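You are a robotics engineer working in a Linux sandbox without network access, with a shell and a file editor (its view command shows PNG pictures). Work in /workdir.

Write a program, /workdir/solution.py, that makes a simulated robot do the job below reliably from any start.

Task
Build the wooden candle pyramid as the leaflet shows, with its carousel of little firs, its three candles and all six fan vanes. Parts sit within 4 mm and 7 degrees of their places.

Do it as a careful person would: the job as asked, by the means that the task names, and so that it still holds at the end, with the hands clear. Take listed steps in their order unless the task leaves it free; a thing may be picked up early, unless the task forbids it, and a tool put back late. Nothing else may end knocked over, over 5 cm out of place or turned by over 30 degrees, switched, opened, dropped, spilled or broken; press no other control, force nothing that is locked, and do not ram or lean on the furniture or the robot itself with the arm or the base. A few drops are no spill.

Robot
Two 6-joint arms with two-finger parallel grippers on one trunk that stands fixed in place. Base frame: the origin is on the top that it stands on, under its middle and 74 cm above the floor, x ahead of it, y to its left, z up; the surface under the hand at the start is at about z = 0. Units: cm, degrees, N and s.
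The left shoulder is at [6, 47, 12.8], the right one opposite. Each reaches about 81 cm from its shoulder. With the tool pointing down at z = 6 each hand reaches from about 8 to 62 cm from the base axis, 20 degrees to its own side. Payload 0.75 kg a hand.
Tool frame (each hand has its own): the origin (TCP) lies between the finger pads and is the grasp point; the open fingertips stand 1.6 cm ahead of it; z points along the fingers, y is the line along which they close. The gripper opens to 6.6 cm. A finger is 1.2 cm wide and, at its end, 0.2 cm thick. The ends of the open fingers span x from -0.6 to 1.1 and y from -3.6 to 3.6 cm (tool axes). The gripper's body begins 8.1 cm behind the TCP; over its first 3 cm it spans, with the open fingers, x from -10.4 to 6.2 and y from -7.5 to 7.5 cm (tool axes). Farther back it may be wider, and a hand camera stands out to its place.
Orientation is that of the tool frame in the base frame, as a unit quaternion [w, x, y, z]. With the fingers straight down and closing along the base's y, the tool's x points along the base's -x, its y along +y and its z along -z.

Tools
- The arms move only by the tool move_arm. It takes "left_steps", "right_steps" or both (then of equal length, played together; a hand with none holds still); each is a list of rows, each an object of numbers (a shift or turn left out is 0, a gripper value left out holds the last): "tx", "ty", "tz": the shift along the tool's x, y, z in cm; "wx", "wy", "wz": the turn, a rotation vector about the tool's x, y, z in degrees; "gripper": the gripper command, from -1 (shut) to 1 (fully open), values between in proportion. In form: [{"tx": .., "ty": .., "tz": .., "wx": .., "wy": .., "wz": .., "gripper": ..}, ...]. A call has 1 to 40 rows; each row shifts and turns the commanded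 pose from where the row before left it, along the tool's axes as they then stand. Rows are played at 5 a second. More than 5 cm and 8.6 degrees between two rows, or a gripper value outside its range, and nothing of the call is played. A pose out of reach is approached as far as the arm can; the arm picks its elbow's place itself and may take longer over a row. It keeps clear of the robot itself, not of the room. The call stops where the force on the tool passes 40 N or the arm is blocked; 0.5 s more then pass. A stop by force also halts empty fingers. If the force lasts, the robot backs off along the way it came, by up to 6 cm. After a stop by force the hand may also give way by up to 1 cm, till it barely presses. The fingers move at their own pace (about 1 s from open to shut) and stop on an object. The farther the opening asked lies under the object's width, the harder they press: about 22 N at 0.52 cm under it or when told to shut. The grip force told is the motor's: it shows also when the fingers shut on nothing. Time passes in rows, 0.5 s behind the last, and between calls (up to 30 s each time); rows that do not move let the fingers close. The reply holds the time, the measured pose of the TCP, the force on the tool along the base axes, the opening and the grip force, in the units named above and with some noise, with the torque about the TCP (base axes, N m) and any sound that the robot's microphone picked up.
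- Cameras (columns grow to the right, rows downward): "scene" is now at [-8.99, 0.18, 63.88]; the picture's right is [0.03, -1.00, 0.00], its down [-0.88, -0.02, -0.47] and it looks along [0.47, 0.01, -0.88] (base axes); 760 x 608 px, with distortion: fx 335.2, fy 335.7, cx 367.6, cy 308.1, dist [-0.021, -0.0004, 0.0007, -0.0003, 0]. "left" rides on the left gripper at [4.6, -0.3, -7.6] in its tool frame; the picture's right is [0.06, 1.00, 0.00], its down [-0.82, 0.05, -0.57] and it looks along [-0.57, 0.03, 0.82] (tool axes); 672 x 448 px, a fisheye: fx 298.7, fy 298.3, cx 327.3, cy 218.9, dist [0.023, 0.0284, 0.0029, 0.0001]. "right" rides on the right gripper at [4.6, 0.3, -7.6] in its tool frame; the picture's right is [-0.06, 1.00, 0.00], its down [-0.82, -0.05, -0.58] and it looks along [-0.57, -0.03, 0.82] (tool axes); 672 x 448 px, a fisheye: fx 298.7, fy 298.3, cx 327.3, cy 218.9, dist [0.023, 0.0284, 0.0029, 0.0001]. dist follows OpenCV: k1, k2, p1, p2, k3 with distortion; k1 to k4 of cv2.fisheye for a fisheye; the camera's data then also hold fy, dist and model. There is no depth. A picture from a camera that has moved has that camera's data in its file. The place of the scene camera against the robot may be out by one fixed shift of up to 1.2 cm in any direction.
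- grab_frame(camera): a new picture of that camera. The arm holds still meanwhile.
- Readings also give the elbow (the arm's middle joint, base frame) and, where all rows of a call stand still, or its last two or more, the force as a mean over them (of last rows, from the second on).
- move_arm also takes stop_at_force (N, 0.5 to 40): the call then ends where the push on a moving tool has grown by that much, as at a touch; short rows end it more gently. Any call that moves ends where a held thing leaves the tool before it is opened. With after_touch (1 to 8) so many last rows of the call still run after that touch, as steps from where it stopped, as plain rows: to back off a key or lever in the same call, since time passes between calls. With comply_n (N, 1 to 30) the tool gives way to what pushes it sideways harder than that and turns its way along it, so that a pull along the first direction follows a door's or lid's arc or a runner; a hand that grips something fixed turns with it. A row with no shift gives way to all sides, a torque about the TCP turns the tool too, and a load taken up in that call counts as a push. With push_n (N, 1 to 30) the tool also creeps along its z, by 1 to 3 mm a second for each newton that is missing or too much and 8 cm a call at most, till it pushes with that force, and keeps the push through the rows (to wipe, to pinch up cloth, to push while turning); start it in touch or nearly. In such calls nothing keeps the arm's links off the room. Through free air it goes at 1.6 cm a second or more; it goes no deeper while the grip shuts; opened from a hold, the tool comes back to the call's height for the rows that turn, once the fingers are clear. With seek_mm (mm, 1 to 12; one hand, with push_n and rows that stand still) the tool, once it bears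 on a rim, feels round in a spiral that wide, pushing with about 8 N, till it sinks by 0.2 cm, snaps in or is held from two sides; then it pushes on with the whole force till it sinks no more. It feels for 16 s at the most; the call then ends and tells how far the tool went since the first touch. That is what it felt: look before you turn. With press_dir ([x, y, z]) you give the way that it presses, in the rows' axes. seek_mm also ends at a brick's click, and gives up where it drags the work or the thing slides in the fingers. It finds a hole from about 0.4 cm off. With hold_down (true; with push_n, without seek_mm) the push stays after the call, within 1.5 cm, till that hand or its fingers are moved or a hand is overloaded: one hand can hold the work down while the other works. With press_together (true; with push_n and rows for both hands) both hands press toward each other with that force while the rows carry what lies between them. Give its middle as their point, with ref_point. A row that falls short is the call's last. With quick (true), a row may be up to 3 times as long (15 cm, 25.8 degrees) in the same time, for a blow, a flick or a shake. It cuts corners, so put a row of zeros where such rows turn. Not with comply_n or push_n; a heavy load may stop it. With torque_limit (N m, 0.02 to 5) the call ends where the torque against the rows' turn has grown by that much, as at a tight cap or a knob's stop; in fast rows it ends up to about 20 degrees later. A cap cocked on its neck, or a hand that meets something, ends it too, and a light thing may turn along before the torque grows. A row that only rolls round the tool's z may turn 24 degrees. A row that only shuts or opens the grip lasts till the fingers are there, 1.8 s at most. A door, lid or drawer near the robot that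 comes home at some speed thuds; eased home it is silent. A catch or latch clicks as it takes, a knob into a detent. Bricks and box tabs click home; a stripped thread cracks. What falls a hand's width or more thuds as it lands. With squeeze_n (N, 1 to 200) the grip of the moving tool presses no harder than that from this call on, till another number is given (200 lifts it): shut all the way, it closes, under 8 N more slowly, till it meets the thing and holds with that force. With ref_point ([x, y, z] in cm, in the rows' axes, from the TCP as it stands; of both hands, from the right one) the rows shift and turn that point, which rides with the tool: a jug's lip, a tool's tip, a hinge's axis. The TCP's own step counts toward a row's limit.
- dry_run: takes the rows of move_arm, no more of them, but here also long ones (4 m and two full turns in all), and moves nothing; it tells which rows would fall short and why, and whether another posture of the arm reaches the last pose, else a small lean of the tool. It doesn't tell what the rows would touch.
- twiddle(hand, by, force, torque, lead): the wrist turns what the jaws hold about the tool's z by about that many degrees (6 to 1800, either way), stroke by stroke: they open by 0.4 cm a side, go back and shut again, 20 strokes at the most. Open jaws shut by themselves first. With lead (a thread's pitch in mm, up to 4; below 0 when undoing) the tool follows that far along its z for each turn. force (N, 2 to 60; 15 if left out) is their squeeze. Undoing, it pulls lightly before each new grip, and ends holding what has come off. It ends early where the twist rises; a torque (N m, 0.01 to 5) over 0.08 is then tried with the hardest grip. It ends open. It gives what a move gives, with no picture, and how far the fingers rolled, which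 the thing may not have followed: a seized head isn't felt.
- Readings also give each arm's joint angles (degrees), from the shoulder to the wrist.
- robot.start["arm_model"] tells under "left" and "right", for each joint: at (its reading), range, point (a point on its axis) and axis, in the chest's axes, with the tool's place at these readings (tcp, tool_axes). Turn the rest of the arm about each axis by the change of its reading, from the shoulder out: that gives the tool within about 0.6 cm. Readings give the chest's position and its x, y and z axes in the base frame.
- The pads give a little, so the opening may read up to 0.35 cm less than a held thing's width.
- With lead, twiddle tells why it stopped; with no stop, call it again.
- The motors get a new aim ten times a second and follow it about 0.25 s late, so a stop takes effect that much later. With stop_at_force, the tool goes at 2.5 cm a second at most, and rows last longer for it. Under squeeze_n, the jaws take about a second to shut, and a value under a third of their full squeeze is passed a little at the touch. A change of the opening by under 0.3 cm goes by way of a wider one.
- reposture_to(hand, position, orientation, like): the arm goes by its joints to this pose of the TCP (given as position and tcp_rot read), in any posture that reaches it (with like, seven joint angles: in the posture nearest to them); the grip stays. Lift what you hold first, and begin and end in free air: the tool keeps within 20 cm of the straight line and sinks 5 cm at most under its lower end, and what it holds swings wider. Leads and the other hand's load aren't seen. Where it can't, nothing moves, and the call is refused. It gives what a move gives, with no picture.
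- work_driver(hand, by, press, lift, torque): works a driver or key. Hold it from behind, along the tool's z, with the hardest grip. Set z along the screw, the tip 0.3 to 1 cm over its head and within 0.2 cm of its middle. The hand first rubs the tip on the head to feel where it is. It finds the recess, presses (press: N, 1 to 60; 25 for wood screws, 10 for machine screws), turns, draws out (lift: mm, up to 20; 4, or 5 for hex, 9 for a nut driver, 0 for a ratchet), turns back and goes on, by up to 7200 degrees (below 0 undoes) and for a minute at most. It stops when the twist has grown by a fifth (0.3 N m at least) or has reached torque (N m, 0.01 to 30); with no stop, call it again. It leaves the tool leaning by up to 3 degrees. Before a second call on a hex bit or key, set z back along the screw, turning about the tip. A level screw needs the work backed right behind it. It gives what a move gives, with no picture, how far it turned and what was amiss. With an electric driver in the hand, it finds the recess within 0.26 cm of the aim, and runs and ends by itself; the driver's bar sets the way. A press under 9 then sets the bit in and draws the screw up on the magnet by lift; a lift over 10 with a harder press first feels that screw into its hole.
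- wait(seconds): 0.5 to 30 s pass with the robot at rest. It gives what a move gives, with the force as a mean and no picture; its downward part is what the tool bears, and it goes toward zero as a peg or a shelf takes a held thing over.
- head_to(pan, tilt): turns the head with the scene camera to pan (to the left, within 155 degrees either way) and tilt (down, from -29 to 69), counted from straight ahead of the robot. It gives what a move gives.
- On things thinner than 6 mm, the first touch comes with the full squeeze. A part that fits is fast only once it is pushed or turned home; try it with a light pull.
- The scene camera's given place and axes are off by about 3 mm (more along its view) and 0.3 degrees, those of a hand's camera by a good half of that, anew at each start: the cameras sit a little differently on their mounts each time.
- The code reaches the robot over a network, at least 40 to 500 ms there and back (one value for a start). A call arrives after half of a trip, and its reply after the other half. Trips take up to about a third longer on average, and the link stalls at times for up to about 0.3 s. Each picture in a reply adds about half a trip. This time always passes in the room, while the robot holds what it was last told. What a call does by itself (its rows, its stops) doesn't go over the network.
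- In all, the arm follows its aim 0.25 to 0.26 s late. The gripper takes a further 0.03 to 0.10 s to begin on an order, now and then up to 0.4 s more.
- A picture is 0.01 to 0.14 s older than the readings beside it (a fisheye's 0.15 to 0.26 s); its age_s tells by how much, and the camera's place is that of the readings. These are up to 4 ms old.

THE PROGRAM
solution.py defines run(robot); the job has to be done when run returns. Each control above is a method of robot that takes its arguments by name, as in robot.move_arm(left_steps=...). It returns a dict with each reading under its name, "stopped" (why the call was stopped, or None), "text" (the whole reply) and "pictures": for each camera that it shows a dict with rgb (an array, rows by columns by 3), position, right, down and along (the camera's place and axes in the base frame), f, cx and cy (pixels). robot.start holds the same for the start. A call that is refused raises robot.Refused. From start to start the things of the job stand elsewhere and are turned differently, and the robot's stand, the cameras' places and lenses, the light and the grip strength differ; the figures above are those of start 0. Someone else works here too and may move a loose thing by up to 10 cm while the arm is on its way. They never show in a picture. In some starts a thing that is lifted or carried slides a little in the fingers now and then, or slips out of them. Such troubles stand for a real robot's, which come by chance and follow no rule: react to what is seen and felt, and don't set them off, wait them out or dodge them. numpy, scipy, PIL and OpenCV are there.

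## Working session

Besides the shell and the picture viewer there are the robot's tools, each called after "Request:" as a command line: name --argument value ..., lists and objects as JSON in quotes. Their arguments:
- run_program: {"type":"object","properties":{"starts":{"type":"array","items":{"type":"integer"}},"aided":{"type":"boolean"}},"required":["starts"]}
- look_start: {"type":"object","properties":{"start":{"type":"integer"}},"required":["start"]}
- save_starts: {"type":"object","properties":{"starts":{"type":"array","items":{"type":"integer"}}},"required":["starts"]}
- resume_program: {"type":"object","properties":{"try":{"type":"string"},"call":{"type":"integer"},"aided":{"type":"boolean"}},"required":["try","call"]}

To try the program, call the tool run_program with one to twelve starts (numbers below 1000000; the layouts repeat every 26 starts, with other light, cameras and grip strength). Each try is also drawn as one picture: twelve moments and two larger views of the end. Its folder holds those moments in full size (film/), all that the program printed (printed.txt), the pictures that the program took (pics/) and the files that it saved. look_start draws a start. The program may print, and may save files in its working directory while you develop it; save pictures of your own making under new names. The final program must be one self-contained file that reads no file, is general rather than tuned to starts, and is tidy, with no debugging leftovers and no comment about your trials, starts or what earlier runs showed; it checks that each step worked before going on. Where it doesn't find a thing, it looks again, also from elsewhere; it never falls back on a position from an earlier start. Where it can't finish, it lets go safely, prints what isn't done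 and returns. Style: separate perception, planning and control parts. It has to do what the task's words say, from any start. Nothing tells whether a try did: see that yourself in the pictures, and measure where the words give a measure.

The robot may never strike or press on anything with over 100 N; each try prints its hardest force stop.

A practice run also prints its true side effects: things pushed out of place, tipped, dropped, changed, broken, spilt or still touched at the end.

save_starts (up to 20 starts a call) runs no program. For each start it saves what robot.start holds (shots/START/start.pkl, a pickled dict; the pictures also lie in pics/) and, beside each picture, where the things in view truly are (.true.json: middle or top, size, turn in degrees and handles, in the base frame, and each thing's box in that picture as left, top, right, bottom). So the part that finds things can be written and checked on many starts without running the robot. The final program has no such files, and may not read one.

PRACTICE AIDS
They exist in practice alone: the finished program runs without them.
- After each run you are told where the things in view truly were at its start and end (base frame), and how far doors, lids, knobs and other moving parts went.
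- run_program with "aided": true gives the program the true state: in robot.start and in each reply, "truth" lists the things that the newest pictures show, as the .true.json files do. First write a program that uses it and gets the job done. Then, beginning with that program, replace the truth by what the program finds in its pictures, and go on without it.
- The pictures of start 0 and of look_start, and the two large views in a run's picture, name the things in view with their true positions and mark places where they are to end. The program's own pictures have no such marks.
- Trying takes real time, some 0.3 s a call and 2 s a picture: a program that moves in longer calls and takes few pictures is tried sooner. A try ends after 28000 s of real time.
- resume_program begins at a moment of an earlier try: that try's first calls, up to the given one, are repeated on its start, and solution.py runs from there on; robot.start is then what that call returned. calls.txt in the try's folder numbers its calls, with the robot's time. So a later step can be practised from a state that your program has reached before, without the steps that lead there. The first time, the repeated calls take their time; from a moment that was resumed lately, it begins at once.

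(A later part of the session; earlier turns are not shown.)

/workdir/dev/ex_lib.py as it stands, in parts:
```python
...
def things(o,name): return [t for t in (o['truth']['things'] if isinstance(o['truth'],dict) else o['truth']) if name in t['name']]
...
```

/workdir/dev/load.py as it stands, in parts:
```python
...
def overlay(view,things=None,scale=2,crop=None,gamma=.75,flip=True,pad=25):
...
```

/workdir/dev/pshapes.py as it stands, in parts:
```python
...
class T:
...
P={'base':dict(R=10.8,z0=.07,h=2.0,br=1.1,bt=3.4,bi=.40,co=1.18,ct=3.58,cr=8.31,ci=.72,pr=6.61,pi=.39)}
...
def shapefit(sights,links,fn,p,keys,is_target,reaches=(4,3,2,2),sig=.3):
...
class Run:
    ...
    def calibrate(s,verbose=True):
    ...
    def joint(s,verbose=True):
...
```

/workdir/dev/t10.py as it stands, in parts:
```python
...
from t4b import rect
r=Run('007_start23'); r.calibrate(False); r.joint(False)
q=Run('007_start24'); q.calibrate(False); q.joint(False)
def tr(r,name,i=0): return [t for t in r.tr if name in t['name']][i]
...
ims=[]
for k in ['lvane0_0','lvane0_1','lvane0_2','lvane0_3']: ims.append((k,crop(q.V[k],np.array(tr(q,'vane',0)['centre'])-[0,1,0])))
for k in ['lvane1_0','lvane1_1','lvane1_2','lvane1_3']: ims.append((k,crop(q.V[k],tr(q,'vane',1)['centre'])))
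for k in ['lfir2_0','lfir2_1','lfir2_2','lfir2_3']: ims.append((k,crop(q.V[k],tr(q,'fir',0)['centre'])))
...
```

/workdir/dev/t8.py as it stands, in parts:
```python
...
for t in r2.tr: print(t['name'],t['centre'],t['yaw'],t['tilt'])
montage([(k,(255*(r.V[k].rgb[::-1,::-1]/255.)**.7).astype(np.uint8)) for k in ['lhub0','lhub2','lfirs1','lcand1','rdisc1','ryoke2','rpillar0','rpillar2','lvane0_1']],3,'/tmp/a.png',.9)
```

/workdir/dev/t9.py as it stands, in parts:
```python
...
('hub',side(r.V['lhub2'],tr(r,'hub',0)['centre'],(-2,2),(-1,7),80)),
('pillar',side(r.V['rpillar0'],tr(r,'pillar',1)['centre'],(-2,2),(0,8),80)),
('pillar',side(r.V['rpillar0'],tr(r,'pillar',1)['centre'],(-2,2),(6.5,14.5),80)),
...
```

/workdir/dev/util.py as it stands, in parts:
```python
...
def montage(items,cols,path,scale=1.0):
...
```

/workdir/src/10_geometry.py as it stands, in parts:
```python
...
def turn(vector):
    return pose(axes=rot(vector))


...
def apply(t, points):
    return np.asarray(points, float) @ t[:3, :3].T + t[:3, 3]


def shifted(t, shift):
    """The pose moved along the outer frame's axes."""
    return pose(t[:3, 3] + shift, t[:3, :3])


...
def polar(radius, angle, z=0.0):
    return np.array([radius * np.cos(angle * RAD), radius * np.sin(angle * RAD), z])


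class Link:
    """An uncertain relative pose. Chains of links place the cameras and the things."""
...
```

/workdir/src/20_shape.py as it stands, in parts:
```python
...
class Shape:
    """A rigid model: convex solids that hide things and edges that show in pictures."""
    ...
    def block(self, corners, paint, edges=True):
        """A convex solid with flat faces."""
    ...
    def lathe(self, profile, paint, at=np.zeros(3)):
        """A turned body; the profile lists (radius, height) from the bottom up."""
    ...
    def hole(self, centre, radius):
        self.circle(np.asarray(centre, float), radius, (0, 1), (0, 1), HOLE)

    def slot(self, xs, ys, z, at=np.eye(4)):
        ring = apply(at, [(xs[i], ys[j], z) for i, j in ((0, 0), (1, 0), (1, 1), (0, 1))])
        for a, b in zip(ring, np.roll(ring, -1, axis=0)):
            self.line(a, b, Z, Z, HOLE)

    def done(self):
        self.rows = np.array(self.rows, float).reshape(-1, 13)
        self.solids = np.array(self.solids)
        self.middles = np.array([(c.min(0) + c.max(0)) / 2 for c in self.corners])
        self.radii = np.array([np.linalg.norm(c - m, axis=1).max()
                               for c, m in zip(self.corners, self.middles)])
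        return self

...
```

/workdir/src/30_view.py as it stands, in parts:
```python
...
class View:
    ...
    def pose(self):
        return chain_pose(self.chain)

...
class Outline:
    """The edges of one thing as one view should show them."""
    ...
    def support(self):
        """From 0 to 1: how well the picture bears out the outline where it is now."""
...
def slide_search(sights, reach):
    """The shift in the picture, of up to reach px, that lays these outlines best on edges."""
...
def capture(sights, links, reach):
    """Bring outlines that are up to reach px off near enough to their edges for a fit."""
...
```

View /tmp/a.png

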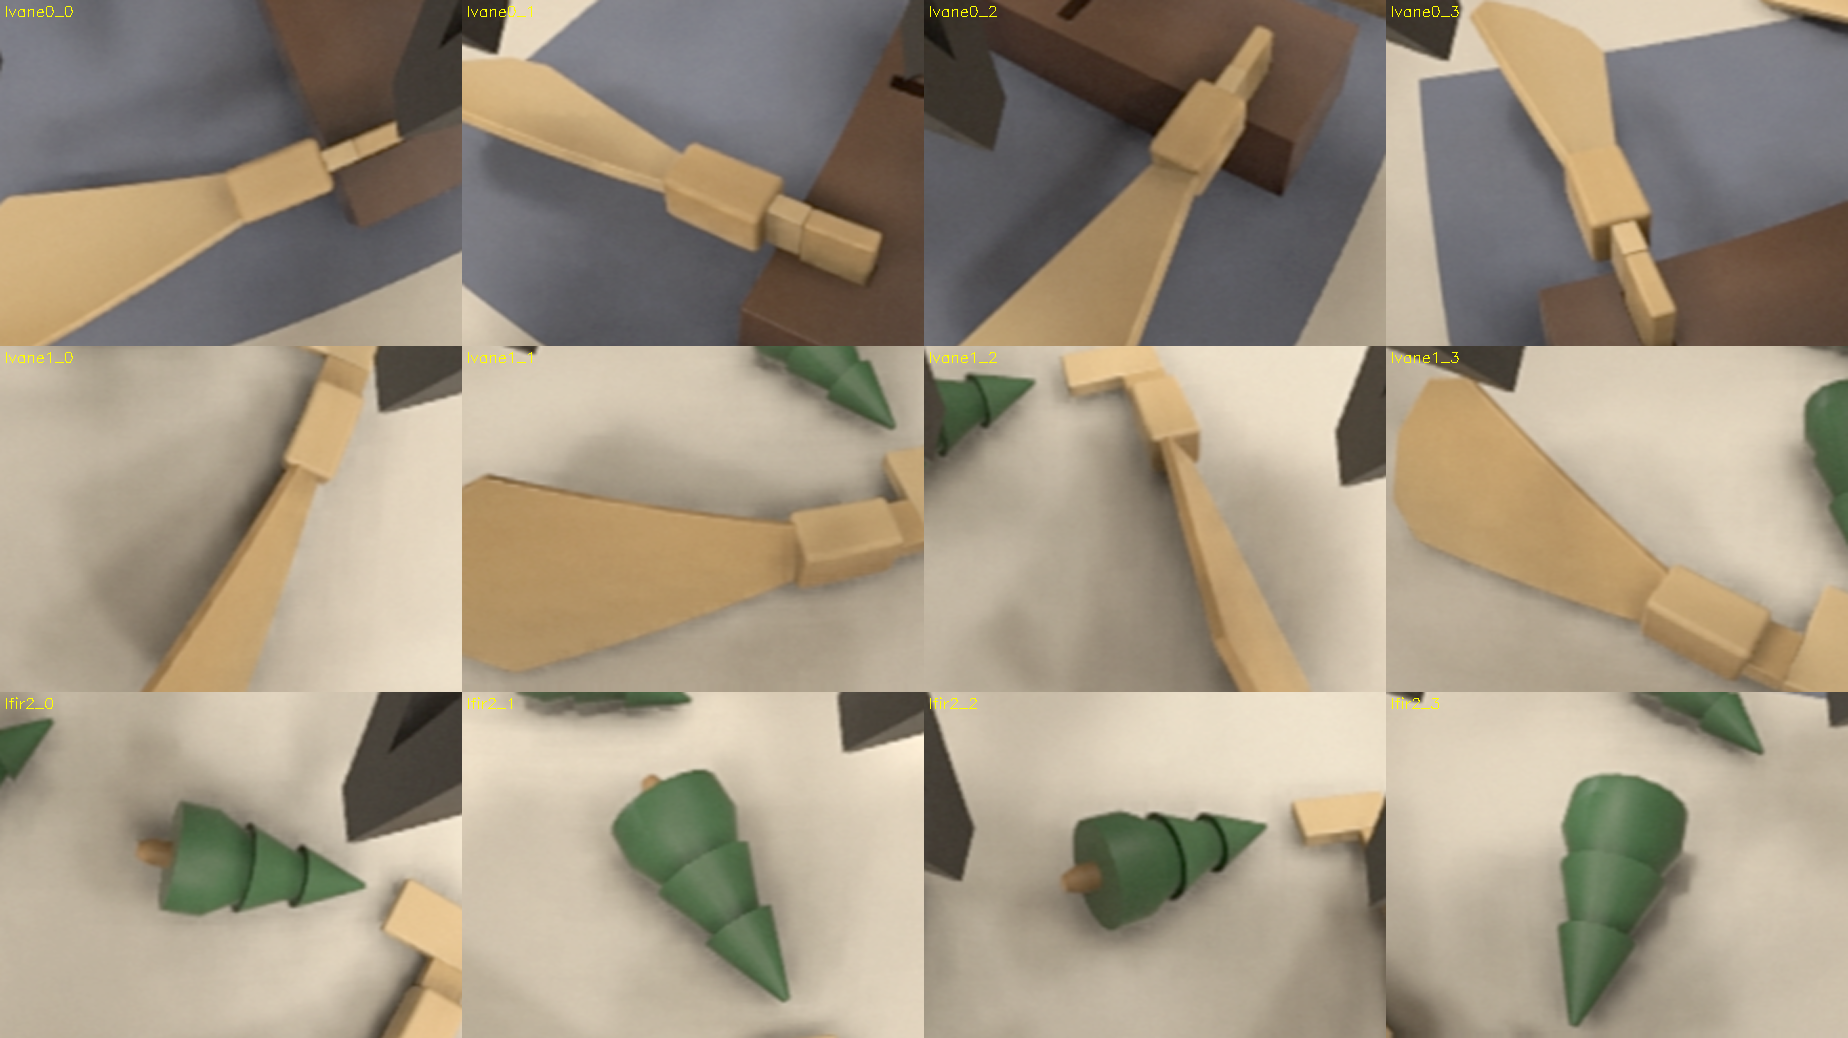

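```bash
cd /workdir/dev; cat > pparts.py <<'E'
from pshapes import *
def fir(p):
    s=Shape(); s.lathe([(p['r0'],0),(p['r1'],p['z1']),(p['r1'],p['z2'])],BEECH)
    s.lathe([(p['R'],p['z2']),(p['R'],p['z3']),(p['a1'],p['z4']),(p['b1'],p['z4']),(p['a2'],p['z5']),(p['b2'],p['z5']),(p['t'],p['H'])],GREEN); return s.done()
P['fir']=dict(r0=.18,r1=.3,z1=.3,z2=.9,R=1.25,z3=1.7,a1=.85,b1=1.02,z4=2.6,a2=.5,b2=.7,z5=3.85,t=.05,H=5.4)
def candle(p):
    s=Shape(); s.lathe([(p['r0'],0),(p['R'],.3),(p['R'],p['z1']),(p['t'],p['H'])],WHITE); return s.done()
P['candle']=dict(r0=.55,R=.7,z1=5.8,t=.15,H=6.5)
def hub(p):
    s=Shape(); s.lathe([(p['R'],0.09),(p['R'],p['h'])],BEECH); s.lathe([(p['f0'],p['h']),(p['f1'],p['z1']),(p['f2'],p['z2']),(.06,p['H'])],BRASS)
    for a in range(0,360,60): s.slot((p['s0'],p['s1']),(-p['sw'],p['sw']),p['h'],turn(a*Z))
    return s.done()
P['hub']=dict(R=2.9,h=2.4,f0=.45,f1=.63,z1=3.3,f2=.5,z2=4.0,H=4.8,s0=1.0,s1=2.4,sw=.25)
def disc(p):
    s=Shape(); s.lathe([(p['R'],p['z0']),(p['R'],p['h'])],WHITE); s.lathe([(p['c'],p['h']),(p['c'],p['H'])],WHITE); s.hole((0,0,p['H']),p['ci'])
    for a in (0,120,240): s.hole(polar(p['hr'],a,p['h']),p['hi'])
    return s.done()
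P['disc']=dict(R=4.8,z0=0.03,h=1.1,c=1.0,H=2.8,ci=.42,hr=3.2,hi=.32)
def yoke(p):
    s=Shape(); s.lathe([(p['c'],0.09),(p['c'],p['H'])],RED); s.hole((0,0,p['H']),p['ci'])
    for a in (0,120,240):
        s.lathe([(p['e'],0.09),(p['e'],p['eh'])],RED,polar(p['er'],a)); s.hole(polar(p['er'],a,p['eh']),p['ei'])
        s.box((p['c']-.15,p['er']-p['e']+.15),(-p['w'],p['w']),(p['a0'],p['ah']),RED,turn(a*Z))
    return s.done()
P['yoke']=dict(c=1.25,H=2.8,ci=.48,e=1.05,eh=1.1,er=6.61,ei=.42,w=.6,a0=.09,ah=1.05)
def pillar(p):
    s=Shape(); m=p['H']/2
    half=[(p['R'],p['z0']),(p['R'],p['z1']),(p['n'],p['z2']),(p['b'],p['z3']),(p['w'],p['z4'])]
    top=p['zt']+p['z0']
    s.lathe([(p['p0'],0),(p['p'],p['pz']),(p['p'],p['z0'])],BEECH)
    s.lathe(half+[(p['m'],p['zm']),(p['m'],top-p['zm'])]+[(r,top-z) for r,z in half[::-1]],NAVY)
    s.lathe([(p['p'],p['zt']),(p['p'],p['H']-p['pz']),(p['p0'],p['H'])],BEECH); return s.done()
P['pillar']=dict(H=12.1,R=.8,z0=1.1,z1=2.3,n=.58,z2=2.6,b=.72,z3=3.1,w=.6,z4=3.6,m=.72,zm=5.3,zt=10.7,p=.38,p0=.24,pz=.35)
def spindle(p):
    s=Shape(); s.lathe([(.25,0),(p['R'],.3),(p['R'],p['z1']),(p['t'],p['H'])],BRASS); return s.done()
P['spindle']=dict(R=.4,z1=17.2,t=.25,H=17.5)
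def vane(p):
    s=Shape(); l,t=p['tl'],p['tt']
    s.box((-l,l),(-t,t),(0,p['th']),BEECH)
    arm=pose((0,0,p['az']),rot(-p['rise']*10*Y))
    s.box((l-.1,p['b0']),(-t,t),(-p['nh'],p['nh']),BEECH,arm)
    s.box((p['b0'],p['b1']),(-p['bw'],p['bw']),(-p['bh'],p['bh']),BEECH,arm)
    pts=[(x,sg*y,z) for x,y in ((p['b1']-.02,p['w0']),(p['x1'],p['w1']),(p['x2'],p['w2']),(p['x3'],p['w3'])) for sg in (-1,1) for z in (-p['bt'],p['bt'])]
    s.block(apply(arm@turn(p['pitch']*10*X),pts),BEECH); return s.done()
P['vane']=dict(tl=.6,tt=.2,th=2.2,az=1.7,rise=.8,nh=.35,b0=1.3,b1=3.2,bw=.55,bh=.5,w0=.5,x1=8.6,w1=2.1,x2=9.9,w2=1.7,x3=10.5,w3=.6,bt=.12,pitch=3.0)
def rack(p):
    s=Shape(); s.box((p['x0'],p['x1']),(p['y0'],p['y1']),(.09,p['h']),int(p['paint'])); return s.done()
def tr(r,name,i=0): return [t for t in r.tr if name in t['name']][i]
def put(r,name,fn,place,views,sp=(.2,.2,.01,.01,.01,3),slack=(.15,.15,.15,.3,.3,.3),p=None):
    t=T(name); t.link=Link(place,sp); S=[]
    for k in views:
        v=r.V[k]; v.things[t]=(fn(p or P[name]),[t.link]); v.sl.info=np.diag(np.array(slack)**-2.); S.append((v,t))
    return S
def links(S): return list(dict.fromkeys([t.link for v,t in S if hasattr(t,'link')]+[v.sl for v,t in S]))
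def show(S,path='/tmp/a.png',cols=4,size=460): montage([(v.tag+' %.2f'%Outline(v,t).support(),overlay(v,[t],size,t)) for v,t in S],cols,path)
import os
if os.path.exists('/tmp/runs.pkl'): r,q=pickle.load(open('/tmp/runs.pkl','rb'))
else:
    r=Run('007_start23'); r.calibrate(False); r.joint(False); q=Run('007_start24'); q.calibrate(False); q.joint(False)
    for x in (r,q):
        x.log=None
        for k in list(x.V):
            if k[1] in 'g' or 'body' in k: del x.V[k]
    pickle.dump((r,q),open('/tmp/runs.pkl','wb'))
E
cat > t11.py <<'E'
from pparts import *
def at(t,z=0,dy=0): return pose([*t['centre'][:2],z],rot((t['yaw']+dy)*Z))
ALL=[]
def job(name,fn,S,keys):
    for v,t in S: capture([(v,t)],[v.sl],8)
    fit(S,links(S),(6,4)); print(name,end=': '); shapefit(S,links(S),fn,P[name],keys,lambda t:t.name==name,(5,4,3,2,2)); ALL.extend(S[:3])
job('hub',hub,put(r,'hub',hub,at(tr(r,'hub')),['lhub0','lhub2','lcand1','lhub1','lhub3']),'h f0 f1 z1 f2 z2 s0 s1 sw H'.split())
job('disc',disc,put(r,'disc',disc,at(tr(r,'disc')),['rdisc0','rdisc1','rdisc2'])+put(q,'disc',disc,at(tr(q,'disc')),['rdisc0','rdisc2']),'h c H ci hr hi'.split())
job('yoke',yoke,put(r,'yoke',yoke,at(tr(r,'yoke')),['ryoke0','ryoke2'],(1,1,.01,.01,.01,5))+put(q,'yoke',yoke,at(tr(q,'yoke')),['ryoke0','ryoke2'],(1,1,.01,.01,.01,5)),'c H ci e eh ei w ah'.split())
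job('pillar',pillar,sum([put(x,'pillar',pillar,at(tr(x,'pillar',i),1.3),['rpillar0','rpillar2']+['rdisc1']*(x is r)) for i in (1,0,2) for x in (r,q)],[]),'R z0 z1 n z2 b z3 w z4 m zt p p0'.split())
show(ALL)
E
OMP_NUM_THREADS=1 python t11.py
```

```text
hub: h=2.445, f0=0.368, f1=0.662, z1=3.227(±0.03), f2=0.585, z2=4.093(±0.03), s0=1.048, s1=2.464, sw=0.241, H=4.859(±0.03)
disc: h=1.220(±0.02), c=0.995, H=2.839(±0.02), ci=0.424, hr=3.171, hi=0.349
yoke: c=1.218, H=2.867(±0.02), ci=0.471, e=1.028, eh=1.434(±0.02), ei=0.397, w=0.530, ah=1.361(±0.02)
pillar: R=0.797, z0=1.355(±0.03), z1=2.492(±0.04), n=0.604, z2=2.916(±0.03), b=0.733, z3=3.326(±0.03), w=0.598, z4=3.892(±0.04), m=0.763, zt=10.830, p=0.396, p0=0.250
```

View /tmp/a.png

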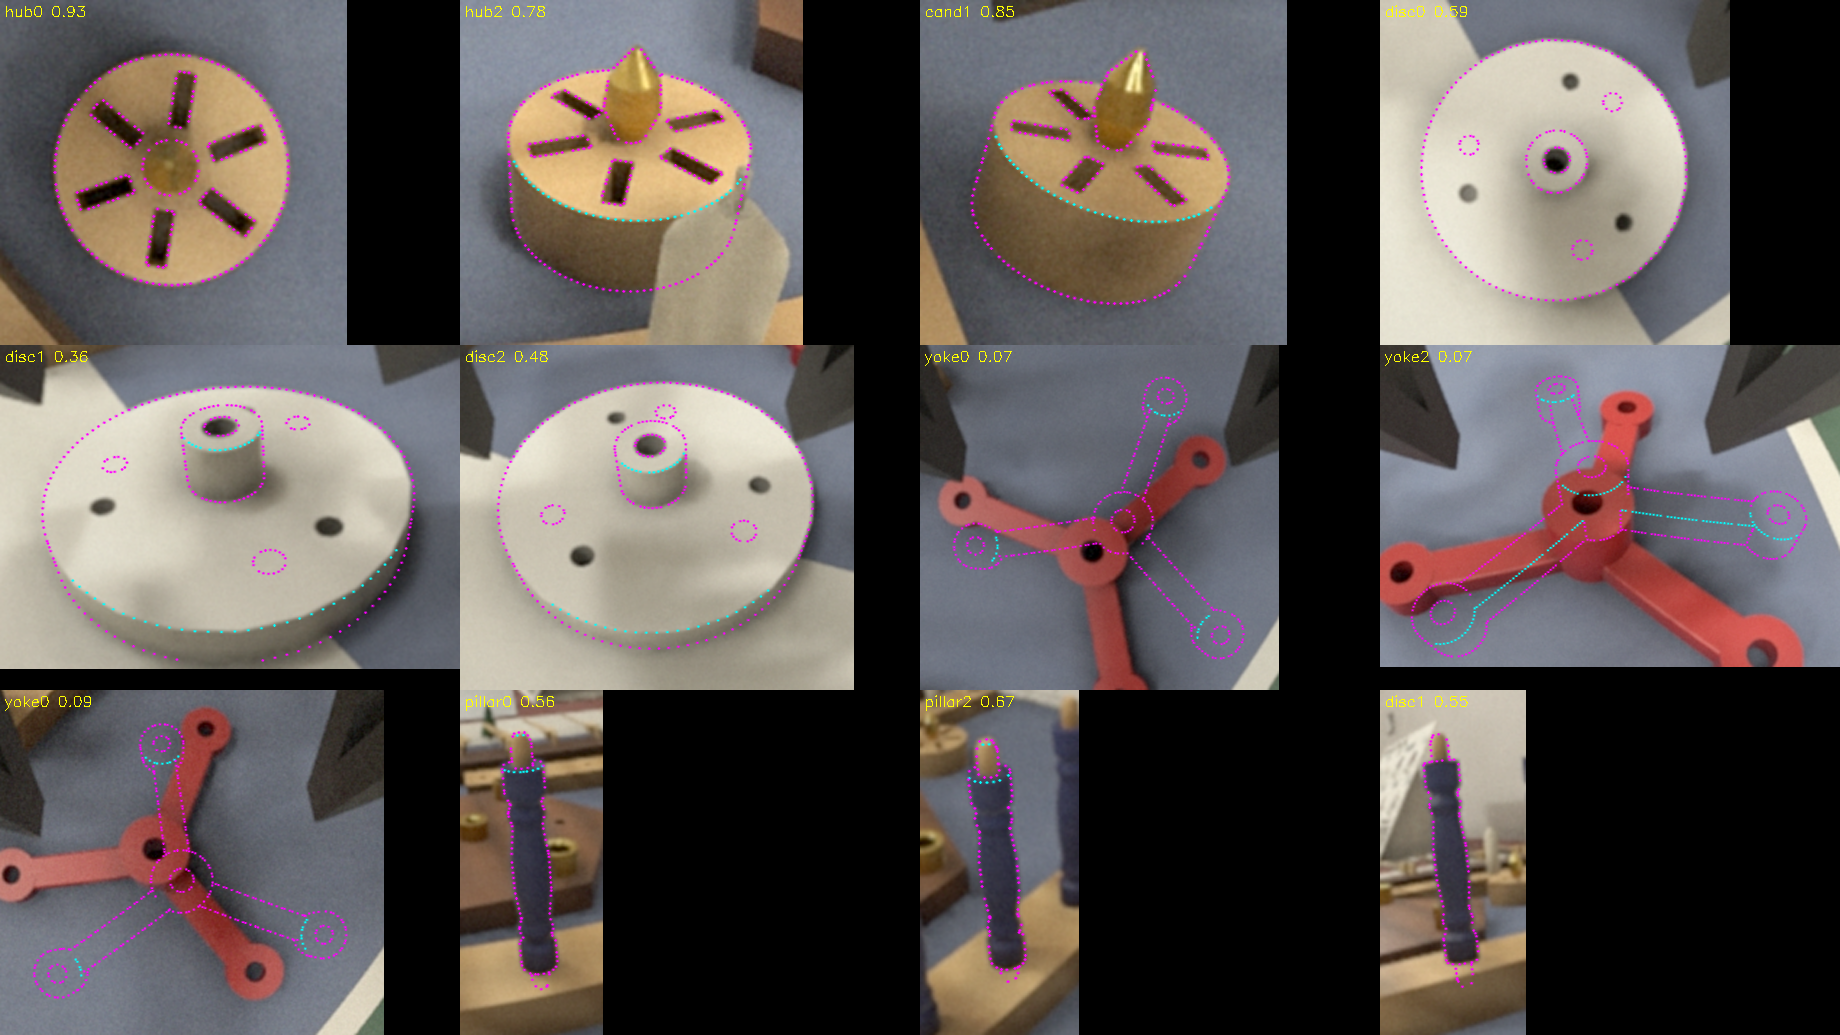

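```bash
cd /workdir/dev; cat > t11.py <<'E'
from pparts import *
def at(t,z=0,dy=0): return pose([*t['centre'][:2],z],rot((t['yaw']+dy)*Z))
ALL=[]
def job(name,fn,S,keys,cap=8,n=3):
    for v,t in S: capture([(v,t)],[v.sl],cap)
    fit(S,links(S),(6,4)); print(name,end=': '); shapefit(S,links(S),fn,P[name],keys,lambda t:t.name==name,(5,4,3,2,2)); ALL.extend(S[:n]); return S
job('disc',disc,put(r,'disc',disc,at(tr(r,'disc'),0,90),['rdisc0','rdisc1','rdisc2'])+put(q,'disc',disc,at(tr(q,'disc'),0,90),['rdisc0','rdisc2']),'h c H ci hr hi'.split())
o=pose((-1.65,0,0))
job('yoke',yoke,put(r,'yoke',yoke,at(tr(r,'yoke'),0,90)@o,['ryoke0','ryoke2','rpillar2'],(1,1,.01,.01,.01,5))+put(q,'yoke',yoke,at(tr(q,'yoke'),0,90)@o,['ryoke0','ryoke2'],(1,1,.01,.01,.01,5)),'c H ci e eh ei w ah a0'.split())
t=tr(q,'fir',0); 
for dy in (0,):
  print(t)
S=put(r,'fir',fir,at(tr(r,'fir',1)),['lfirs1','lfirs0'])
v=q.V['lfir2_0']
best=None
for yaw in range(0,360,10):
    Rm=rot(yaw*Z)@rot(103*Y); L=put(q,'fir',fir,pose(np.array(t['centre'])-2.7*Rm[:,2],Rm),['lfir2_0']); sc=slide_search(L,14)[1]; del v.things[L[0][1]]
    if best is None or sc>best[0]: best=(sc,Rm,yaw)
print(best[0],best[2]); Rm=best[1]
S+=put(q,'fir',fir,pose(np.array(t['centre'])-2.7*Rm[:,2],Rm),['lfir2_0','lfir2_2','lfir2_1','lfir2_3'],(.3,.3,.3,5,2,.1))
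job('fir',fir,S,'r0 r1 z1 z2 R z3 a1 b1 z4 a2 b2 z5 t'.split(),14,4); print('lying',S[-1][1].link.pose)
job('candle',candle,put(r,'candle',candle,at(tr(r,'candle',0),.6),['lcand2','lcand1','lcand0'])+put(q,'candle',candle,at(tr(q,'candle',0),.6),['lcand2','lcand1','lcand0']),'R z1 t'.split(),n=2)
show(ALL)
E
OMP_NUM_THREADS=1 python t11.py
```

```text
disc: h=0.898(±0.02), c=0.994, H=2.519(±0.02), ci=0.424, hr=3.222, hi=0.324
yoke: c=1.397, H=2.835, ci=0.466, e=1.197, eh=1.139, ei=0.439, w=0.693, ah=1.026, a0=0.165
{'name': 'little fir', 'centre': [11.4, 21.9, 0.9], 'size': [2.5, 2.5, 5.4], 'yaw': -97.0, 'tilt': 103, 'foot_top_z': [-1.4, 3.3]}
0.47128344348187606 190
fir: r0=0.138(±0.02), r1=0.289, z1=0.226(±0.04), z2=0.759(±0.02), R=1.234, z3=1.572(±0.03), a1=0.815, b1=1.029, z4=2.422(±0.02), a2=0.490, b2=0.737, z5=3.733(±0.03), t=0.099(±0.02)
lying [[ 0.22  0.11 -0.97 13.48]
 [ 0.04 -0.99 -0.1  22.11]
 [-0.97 -0.02 -0.23  1.54]
 [ 0.    0.    0.    1.  ]]
candle: R=0.698, z1=5.790(±0.02), t=0.217
```

View /tmp/a.png

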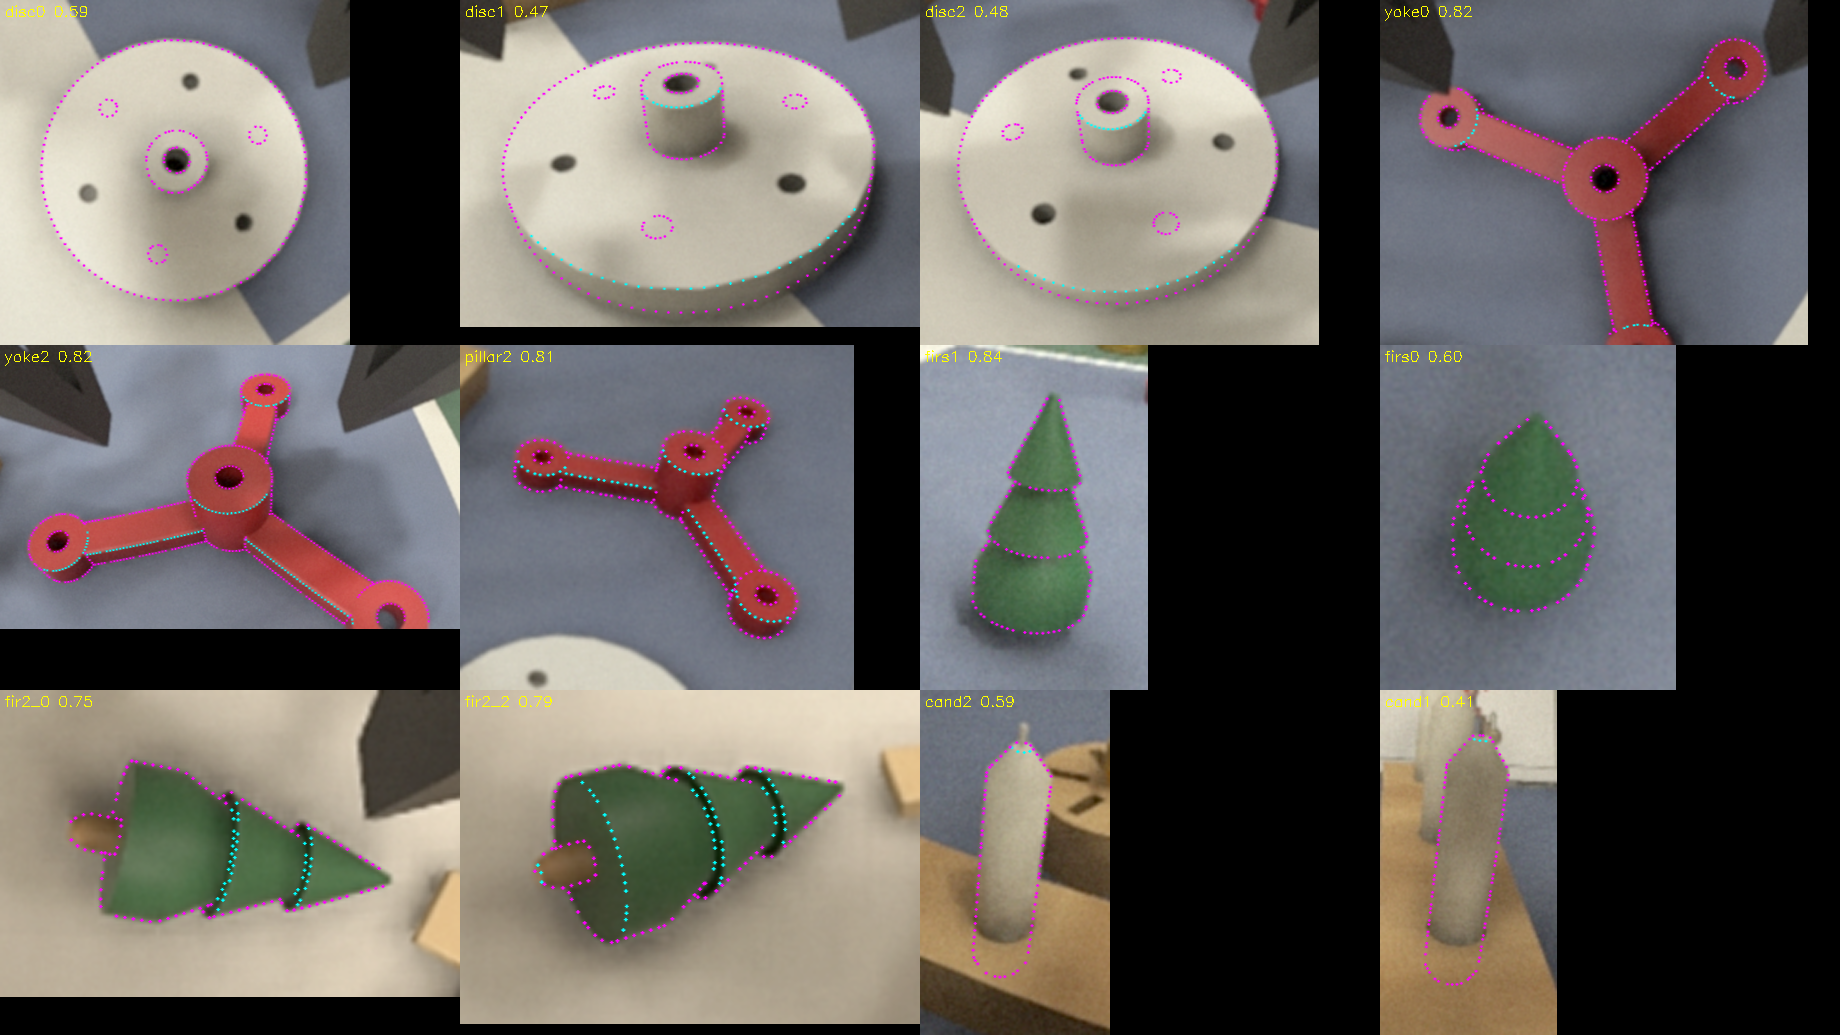

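```bash
cd /workdir/dev; cat > t12.py <<'E'
from pparts import *
def at(t,z=0,dy=0): return pose([*t['centre'][:2],z],rot((t['yaw']+dy)*Z))
ALL=[]
def job(name,fn,S,keys,cap=8,n=3,reaches=(5,4,3,2,2)):
    if cap:
        for v,t in S: capture([(v,t)],[v.sl],cap)
    fit(S,links(S),(6,4)); print(name,end=': '); shapefit(S,links(S),fn,P[name],keys,lambda t:t.name==name,reaches); ALL.extend(S[:n]); return S
P['disc'].update(h=1.2,z0=.2)
job('disc',disc,put(r,'disc',disc,at(tr(r,'disc'),0,-90),['rdisc1','rdisc0','rdisc2'])+put(q,'disc',disc,at(tr(q,'disc'),0,-90),['rdisc0','rdisc2']),'h z0 c ci hr hi'.split(),n=1)
S=[]
for x,i in ((q,0),(r,0),(r,1)):
    t=tr(x,'vane',i); pl=at(t,2.6)@turn(3*Y)@pose((-4.95,0,-1.55))
    if x is r: pl=shifted(pl,polar(10.6,3))
    S+=put(x,'vane',vane,pl,['lvane%d_%d'%(i,j) for j in range(4)],(.3,.3,.3,2,2,2),(.07,.07,.07,.2,.2,.2))
t=tr(q,'vane',1); v=q.V['lvane1_3']; best=None
for sg in (-90,90):
  for yaw in range(60,90,3):
    pl=pose(t['centre'],rot(yaw*Z)@rot(sg*X))@pose((-4.95,0,-1.55)); L=put(q,'vane',vane,pl,['lvane1_3']); sc=slide_search(L,14)[1]; del v.things[L[0][1]]
    if best is None or sc>best[0]: best=(sc,pl,yaw,sg)
print(best[0],best[2:])
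S=S[:6]+put(q,'vane',vane,best[1],['lvane1_%d'%j for j in range(4)]+['lfir2_0'],(.5,.5,.5,8,8,8),(.07,.07,.07,.2,.2,.2))+S[6:]
for t in {t for v,t in S}: fit([s for s in S if s[1] is t],[t.link],(14,10,8))
job('vane',vane,S,[k for k in P['vane']],0,11,(10,8,6,5,4,3,2,2))
for t in dict.fromkeys(t for v,t in S): print(t.link.pose[:3,3],t.link.pose[:3,0],t.link.pose[:3,2])
show(ALL)
E
OMP_NUM_THREADS=1 python t12.py
```

```text
disc: h=1.181, z0=0.347(±0.02), c=0.995, ci=0.424, hr=3.216, hi=0.315
0.3940170340642423 (60, -90)
vane: tl=0.687, tt=0.219, th=2.478, az=1.977, rise=0.005(±0.02), nh=0.547, b0=1.456, b1=3.495, bw=0.586, bh=0.563, w0=0.601, x1=9.095(±0.03), w1=2.108, x2=10.088(±0.03), w2=1.619, x3=10.476(±0.03), w3=0.104(±0.06), bt=0.132, pitch=3.037
[24.01 35.76  1.24] [-0.01  1.   -0.05] [-0.03  0.05  1.  ]
[28.62 28.81  1.33] [-0.05  1.   -0.05] [-0.03  0.05  1.  ]
[ 7.28 21.77  0.34] [0.28 0.95 0.16] [-0.96  0.29 -0.02]
[33.92 29.13  1.31] [-0.05  1.   -0.05] [-0.03  0.05  1.  ]
```

View /tmp/a.png

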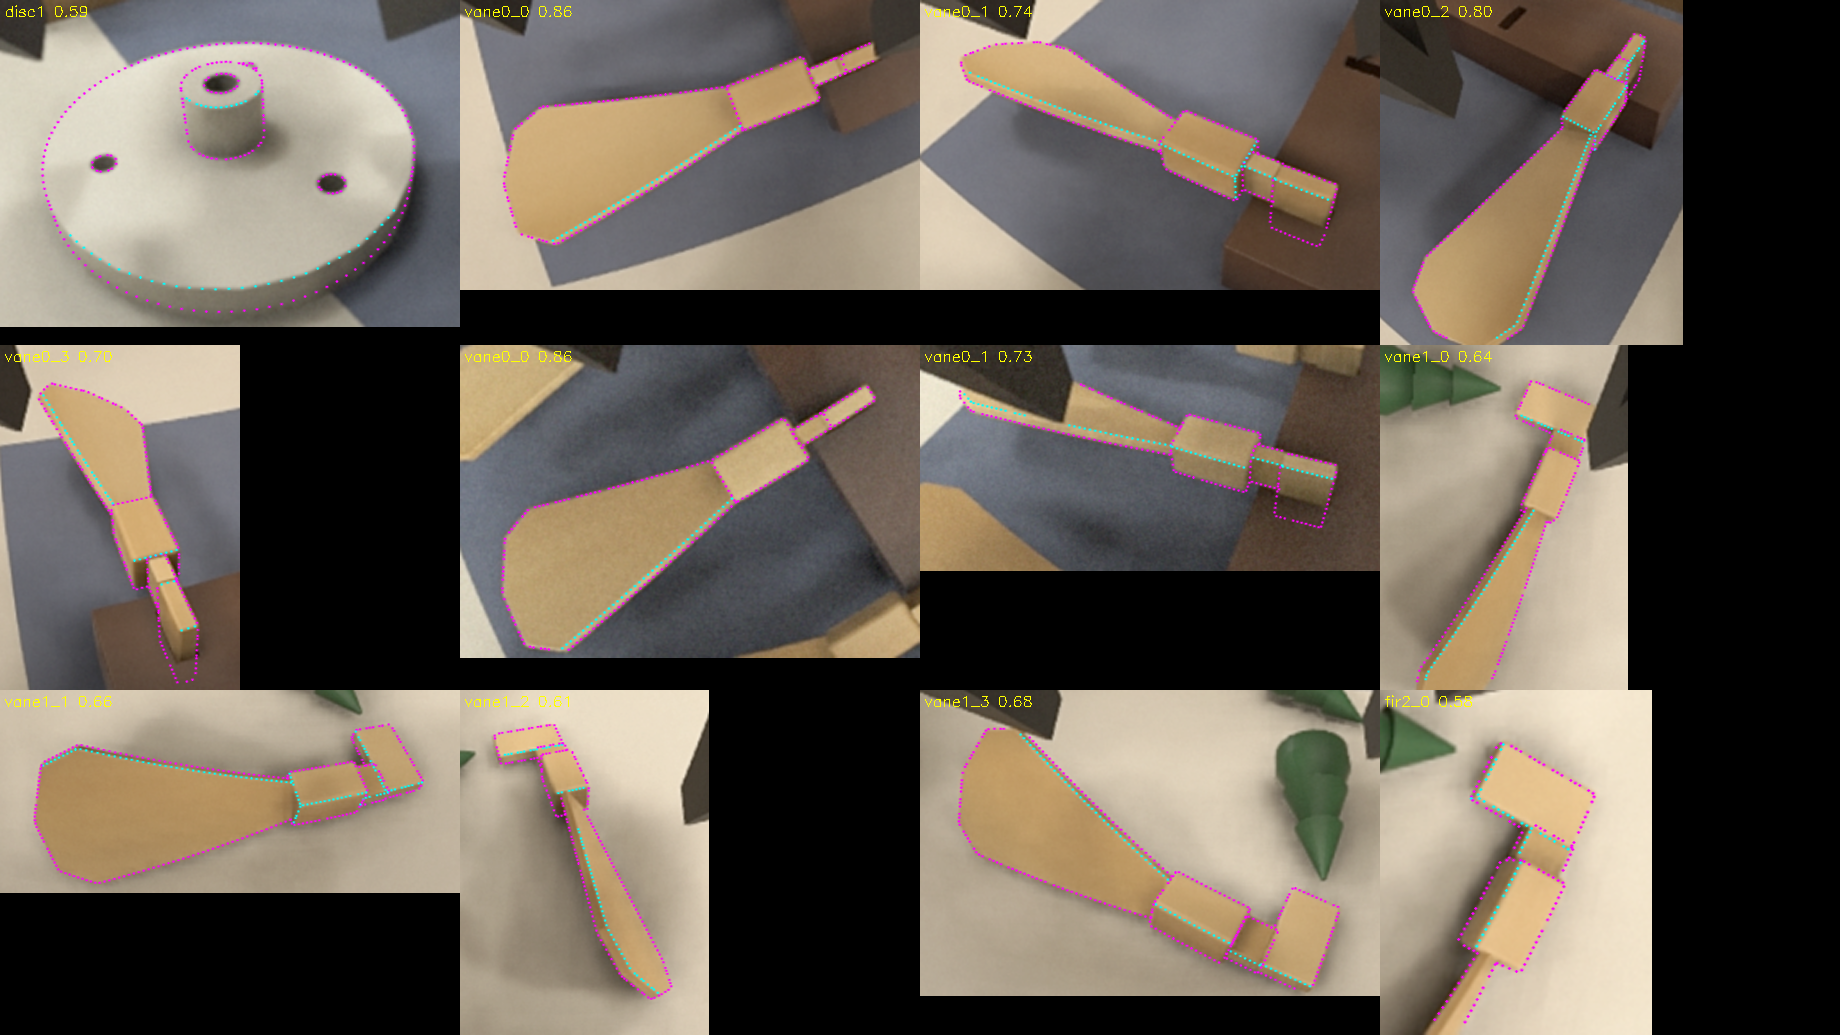

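```bash
cd /workdir/dev; cat > t13.py <<'E'
from pparts import *
import collections
c=collections.Counter()
for x in (r,q):
    for v in x.V.values():
        tt=v.truth['things'] if isinstance(v.truth,dict) else v.truth
        for t in tt: c[t['name'],tuple(t.get('size',()))]+=1
print(c); print({k:(v if k!='things' else 0) for k,v in v.truth.items()} if isinstance(v.truth,dict) else '')
def at(t,z=0,dy=0): return pose([*t['centre'][:2],z],rot((t['yaw']+dy)*Z))
ALL=[]
def job(name,fn,S,keys,n=3,reaches=(14,10,8,5,4,3,2,2)):
    print(name,end=': '); shapefit(S,links(S),fn,P[name],keys,lambda t:t.name==name,reaches,1); ALL.extend(S[:n]); return S
P['prack']=dict(x0=-7.5,x1=13,y0=-1.9,y1=1.9,h=2.5,paint=BEECH)
P['crack']=dict(x0=-18,x1=13,y0=-1.9,y1=1.9,h=2.2,paint=BEECH)
P['vrack']=dict(x0=-2.2,x1=28.7,y0=-1.9,y1=1.9,h=2.5,paint=WALNUT)
sp=(.1,.1,.01,.01,.01,.5); sl=(.1,.1,.1,.2,.2,.2)
job('prack',rack,sum([put(x,'prack',rack,at(tr(x,'pillar',1),0,90),['rpillar0','rpillar2']+['rdisc1']*(x is r),sp,sl) for x in (r,q)],[]),'x0 x1 y0 y1 h'.split(),4)
job('crack',rack,sum([put(x,'crack',rack,at(tr(x,'candle',0),0,90),['lcand0','lcand1','lcand2','lb0','lb3'],sp,sl) for x in (r,q)],[]),'x0 x1 y0 y1 h'.split(),4)
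job('vrack',rack,put(q,'vrack',rack,pose((24.0,35.78,0)),['lvane0_0','lvane0_2','lcand0','lvane0_1'],sp,sl)+put(r,'vrack',rack,pose((28.62,28.83,0),rot(3.3*Z))@pose((-10.6,0,0)),['lcand0','lvane0_0','lvane0_2','lvane0_1','lcand1','lhub0'],sp,sl),'x0 x1 y0 y1 h'.split(),8)
show(ALL)
E
OMP_NUM_THREADS=1 python t13.py
```

```text
Counter({('little fir', (2.5, 2.5, 5.4)): 198, ('pillar', (1.6, 1.6, 12.1)): 198, ('pyramid candle', (1.4, 1.4, 6.5)): 198, ('fan vane', (11.1, 3.8, 3.1)): 132, ('pyramid base', (18.7, 21.6, 3.6)): 66, ('spindle', (0.8, 0.8, 17.5)): 66, ('carousel disc', (9.6, 9.6, 2.8)): 66, ('three-armed yoke', (13.8, 12.3, 2.8)): 66, ('fan hub', (5.8, 5.8, 4.8)): 66})

prack: x0=-7.370(±0.09), x1=12.457(±0.11), y0=-2.276(±0.10), y1=2.113(±0.10), h=2.606
crack: x0=-17.789(±0.09), x1=12.120(±0.10), y0=-1.795(±0.08), y1=2.183(±0.08), h=2.042(±0.02)
vrack: x0=-1.846(±0.09), x1=28.624(±0.10), y0=-2.642(±0.08), y1=1.358(±0.08), h=2.565(±0.02)
```

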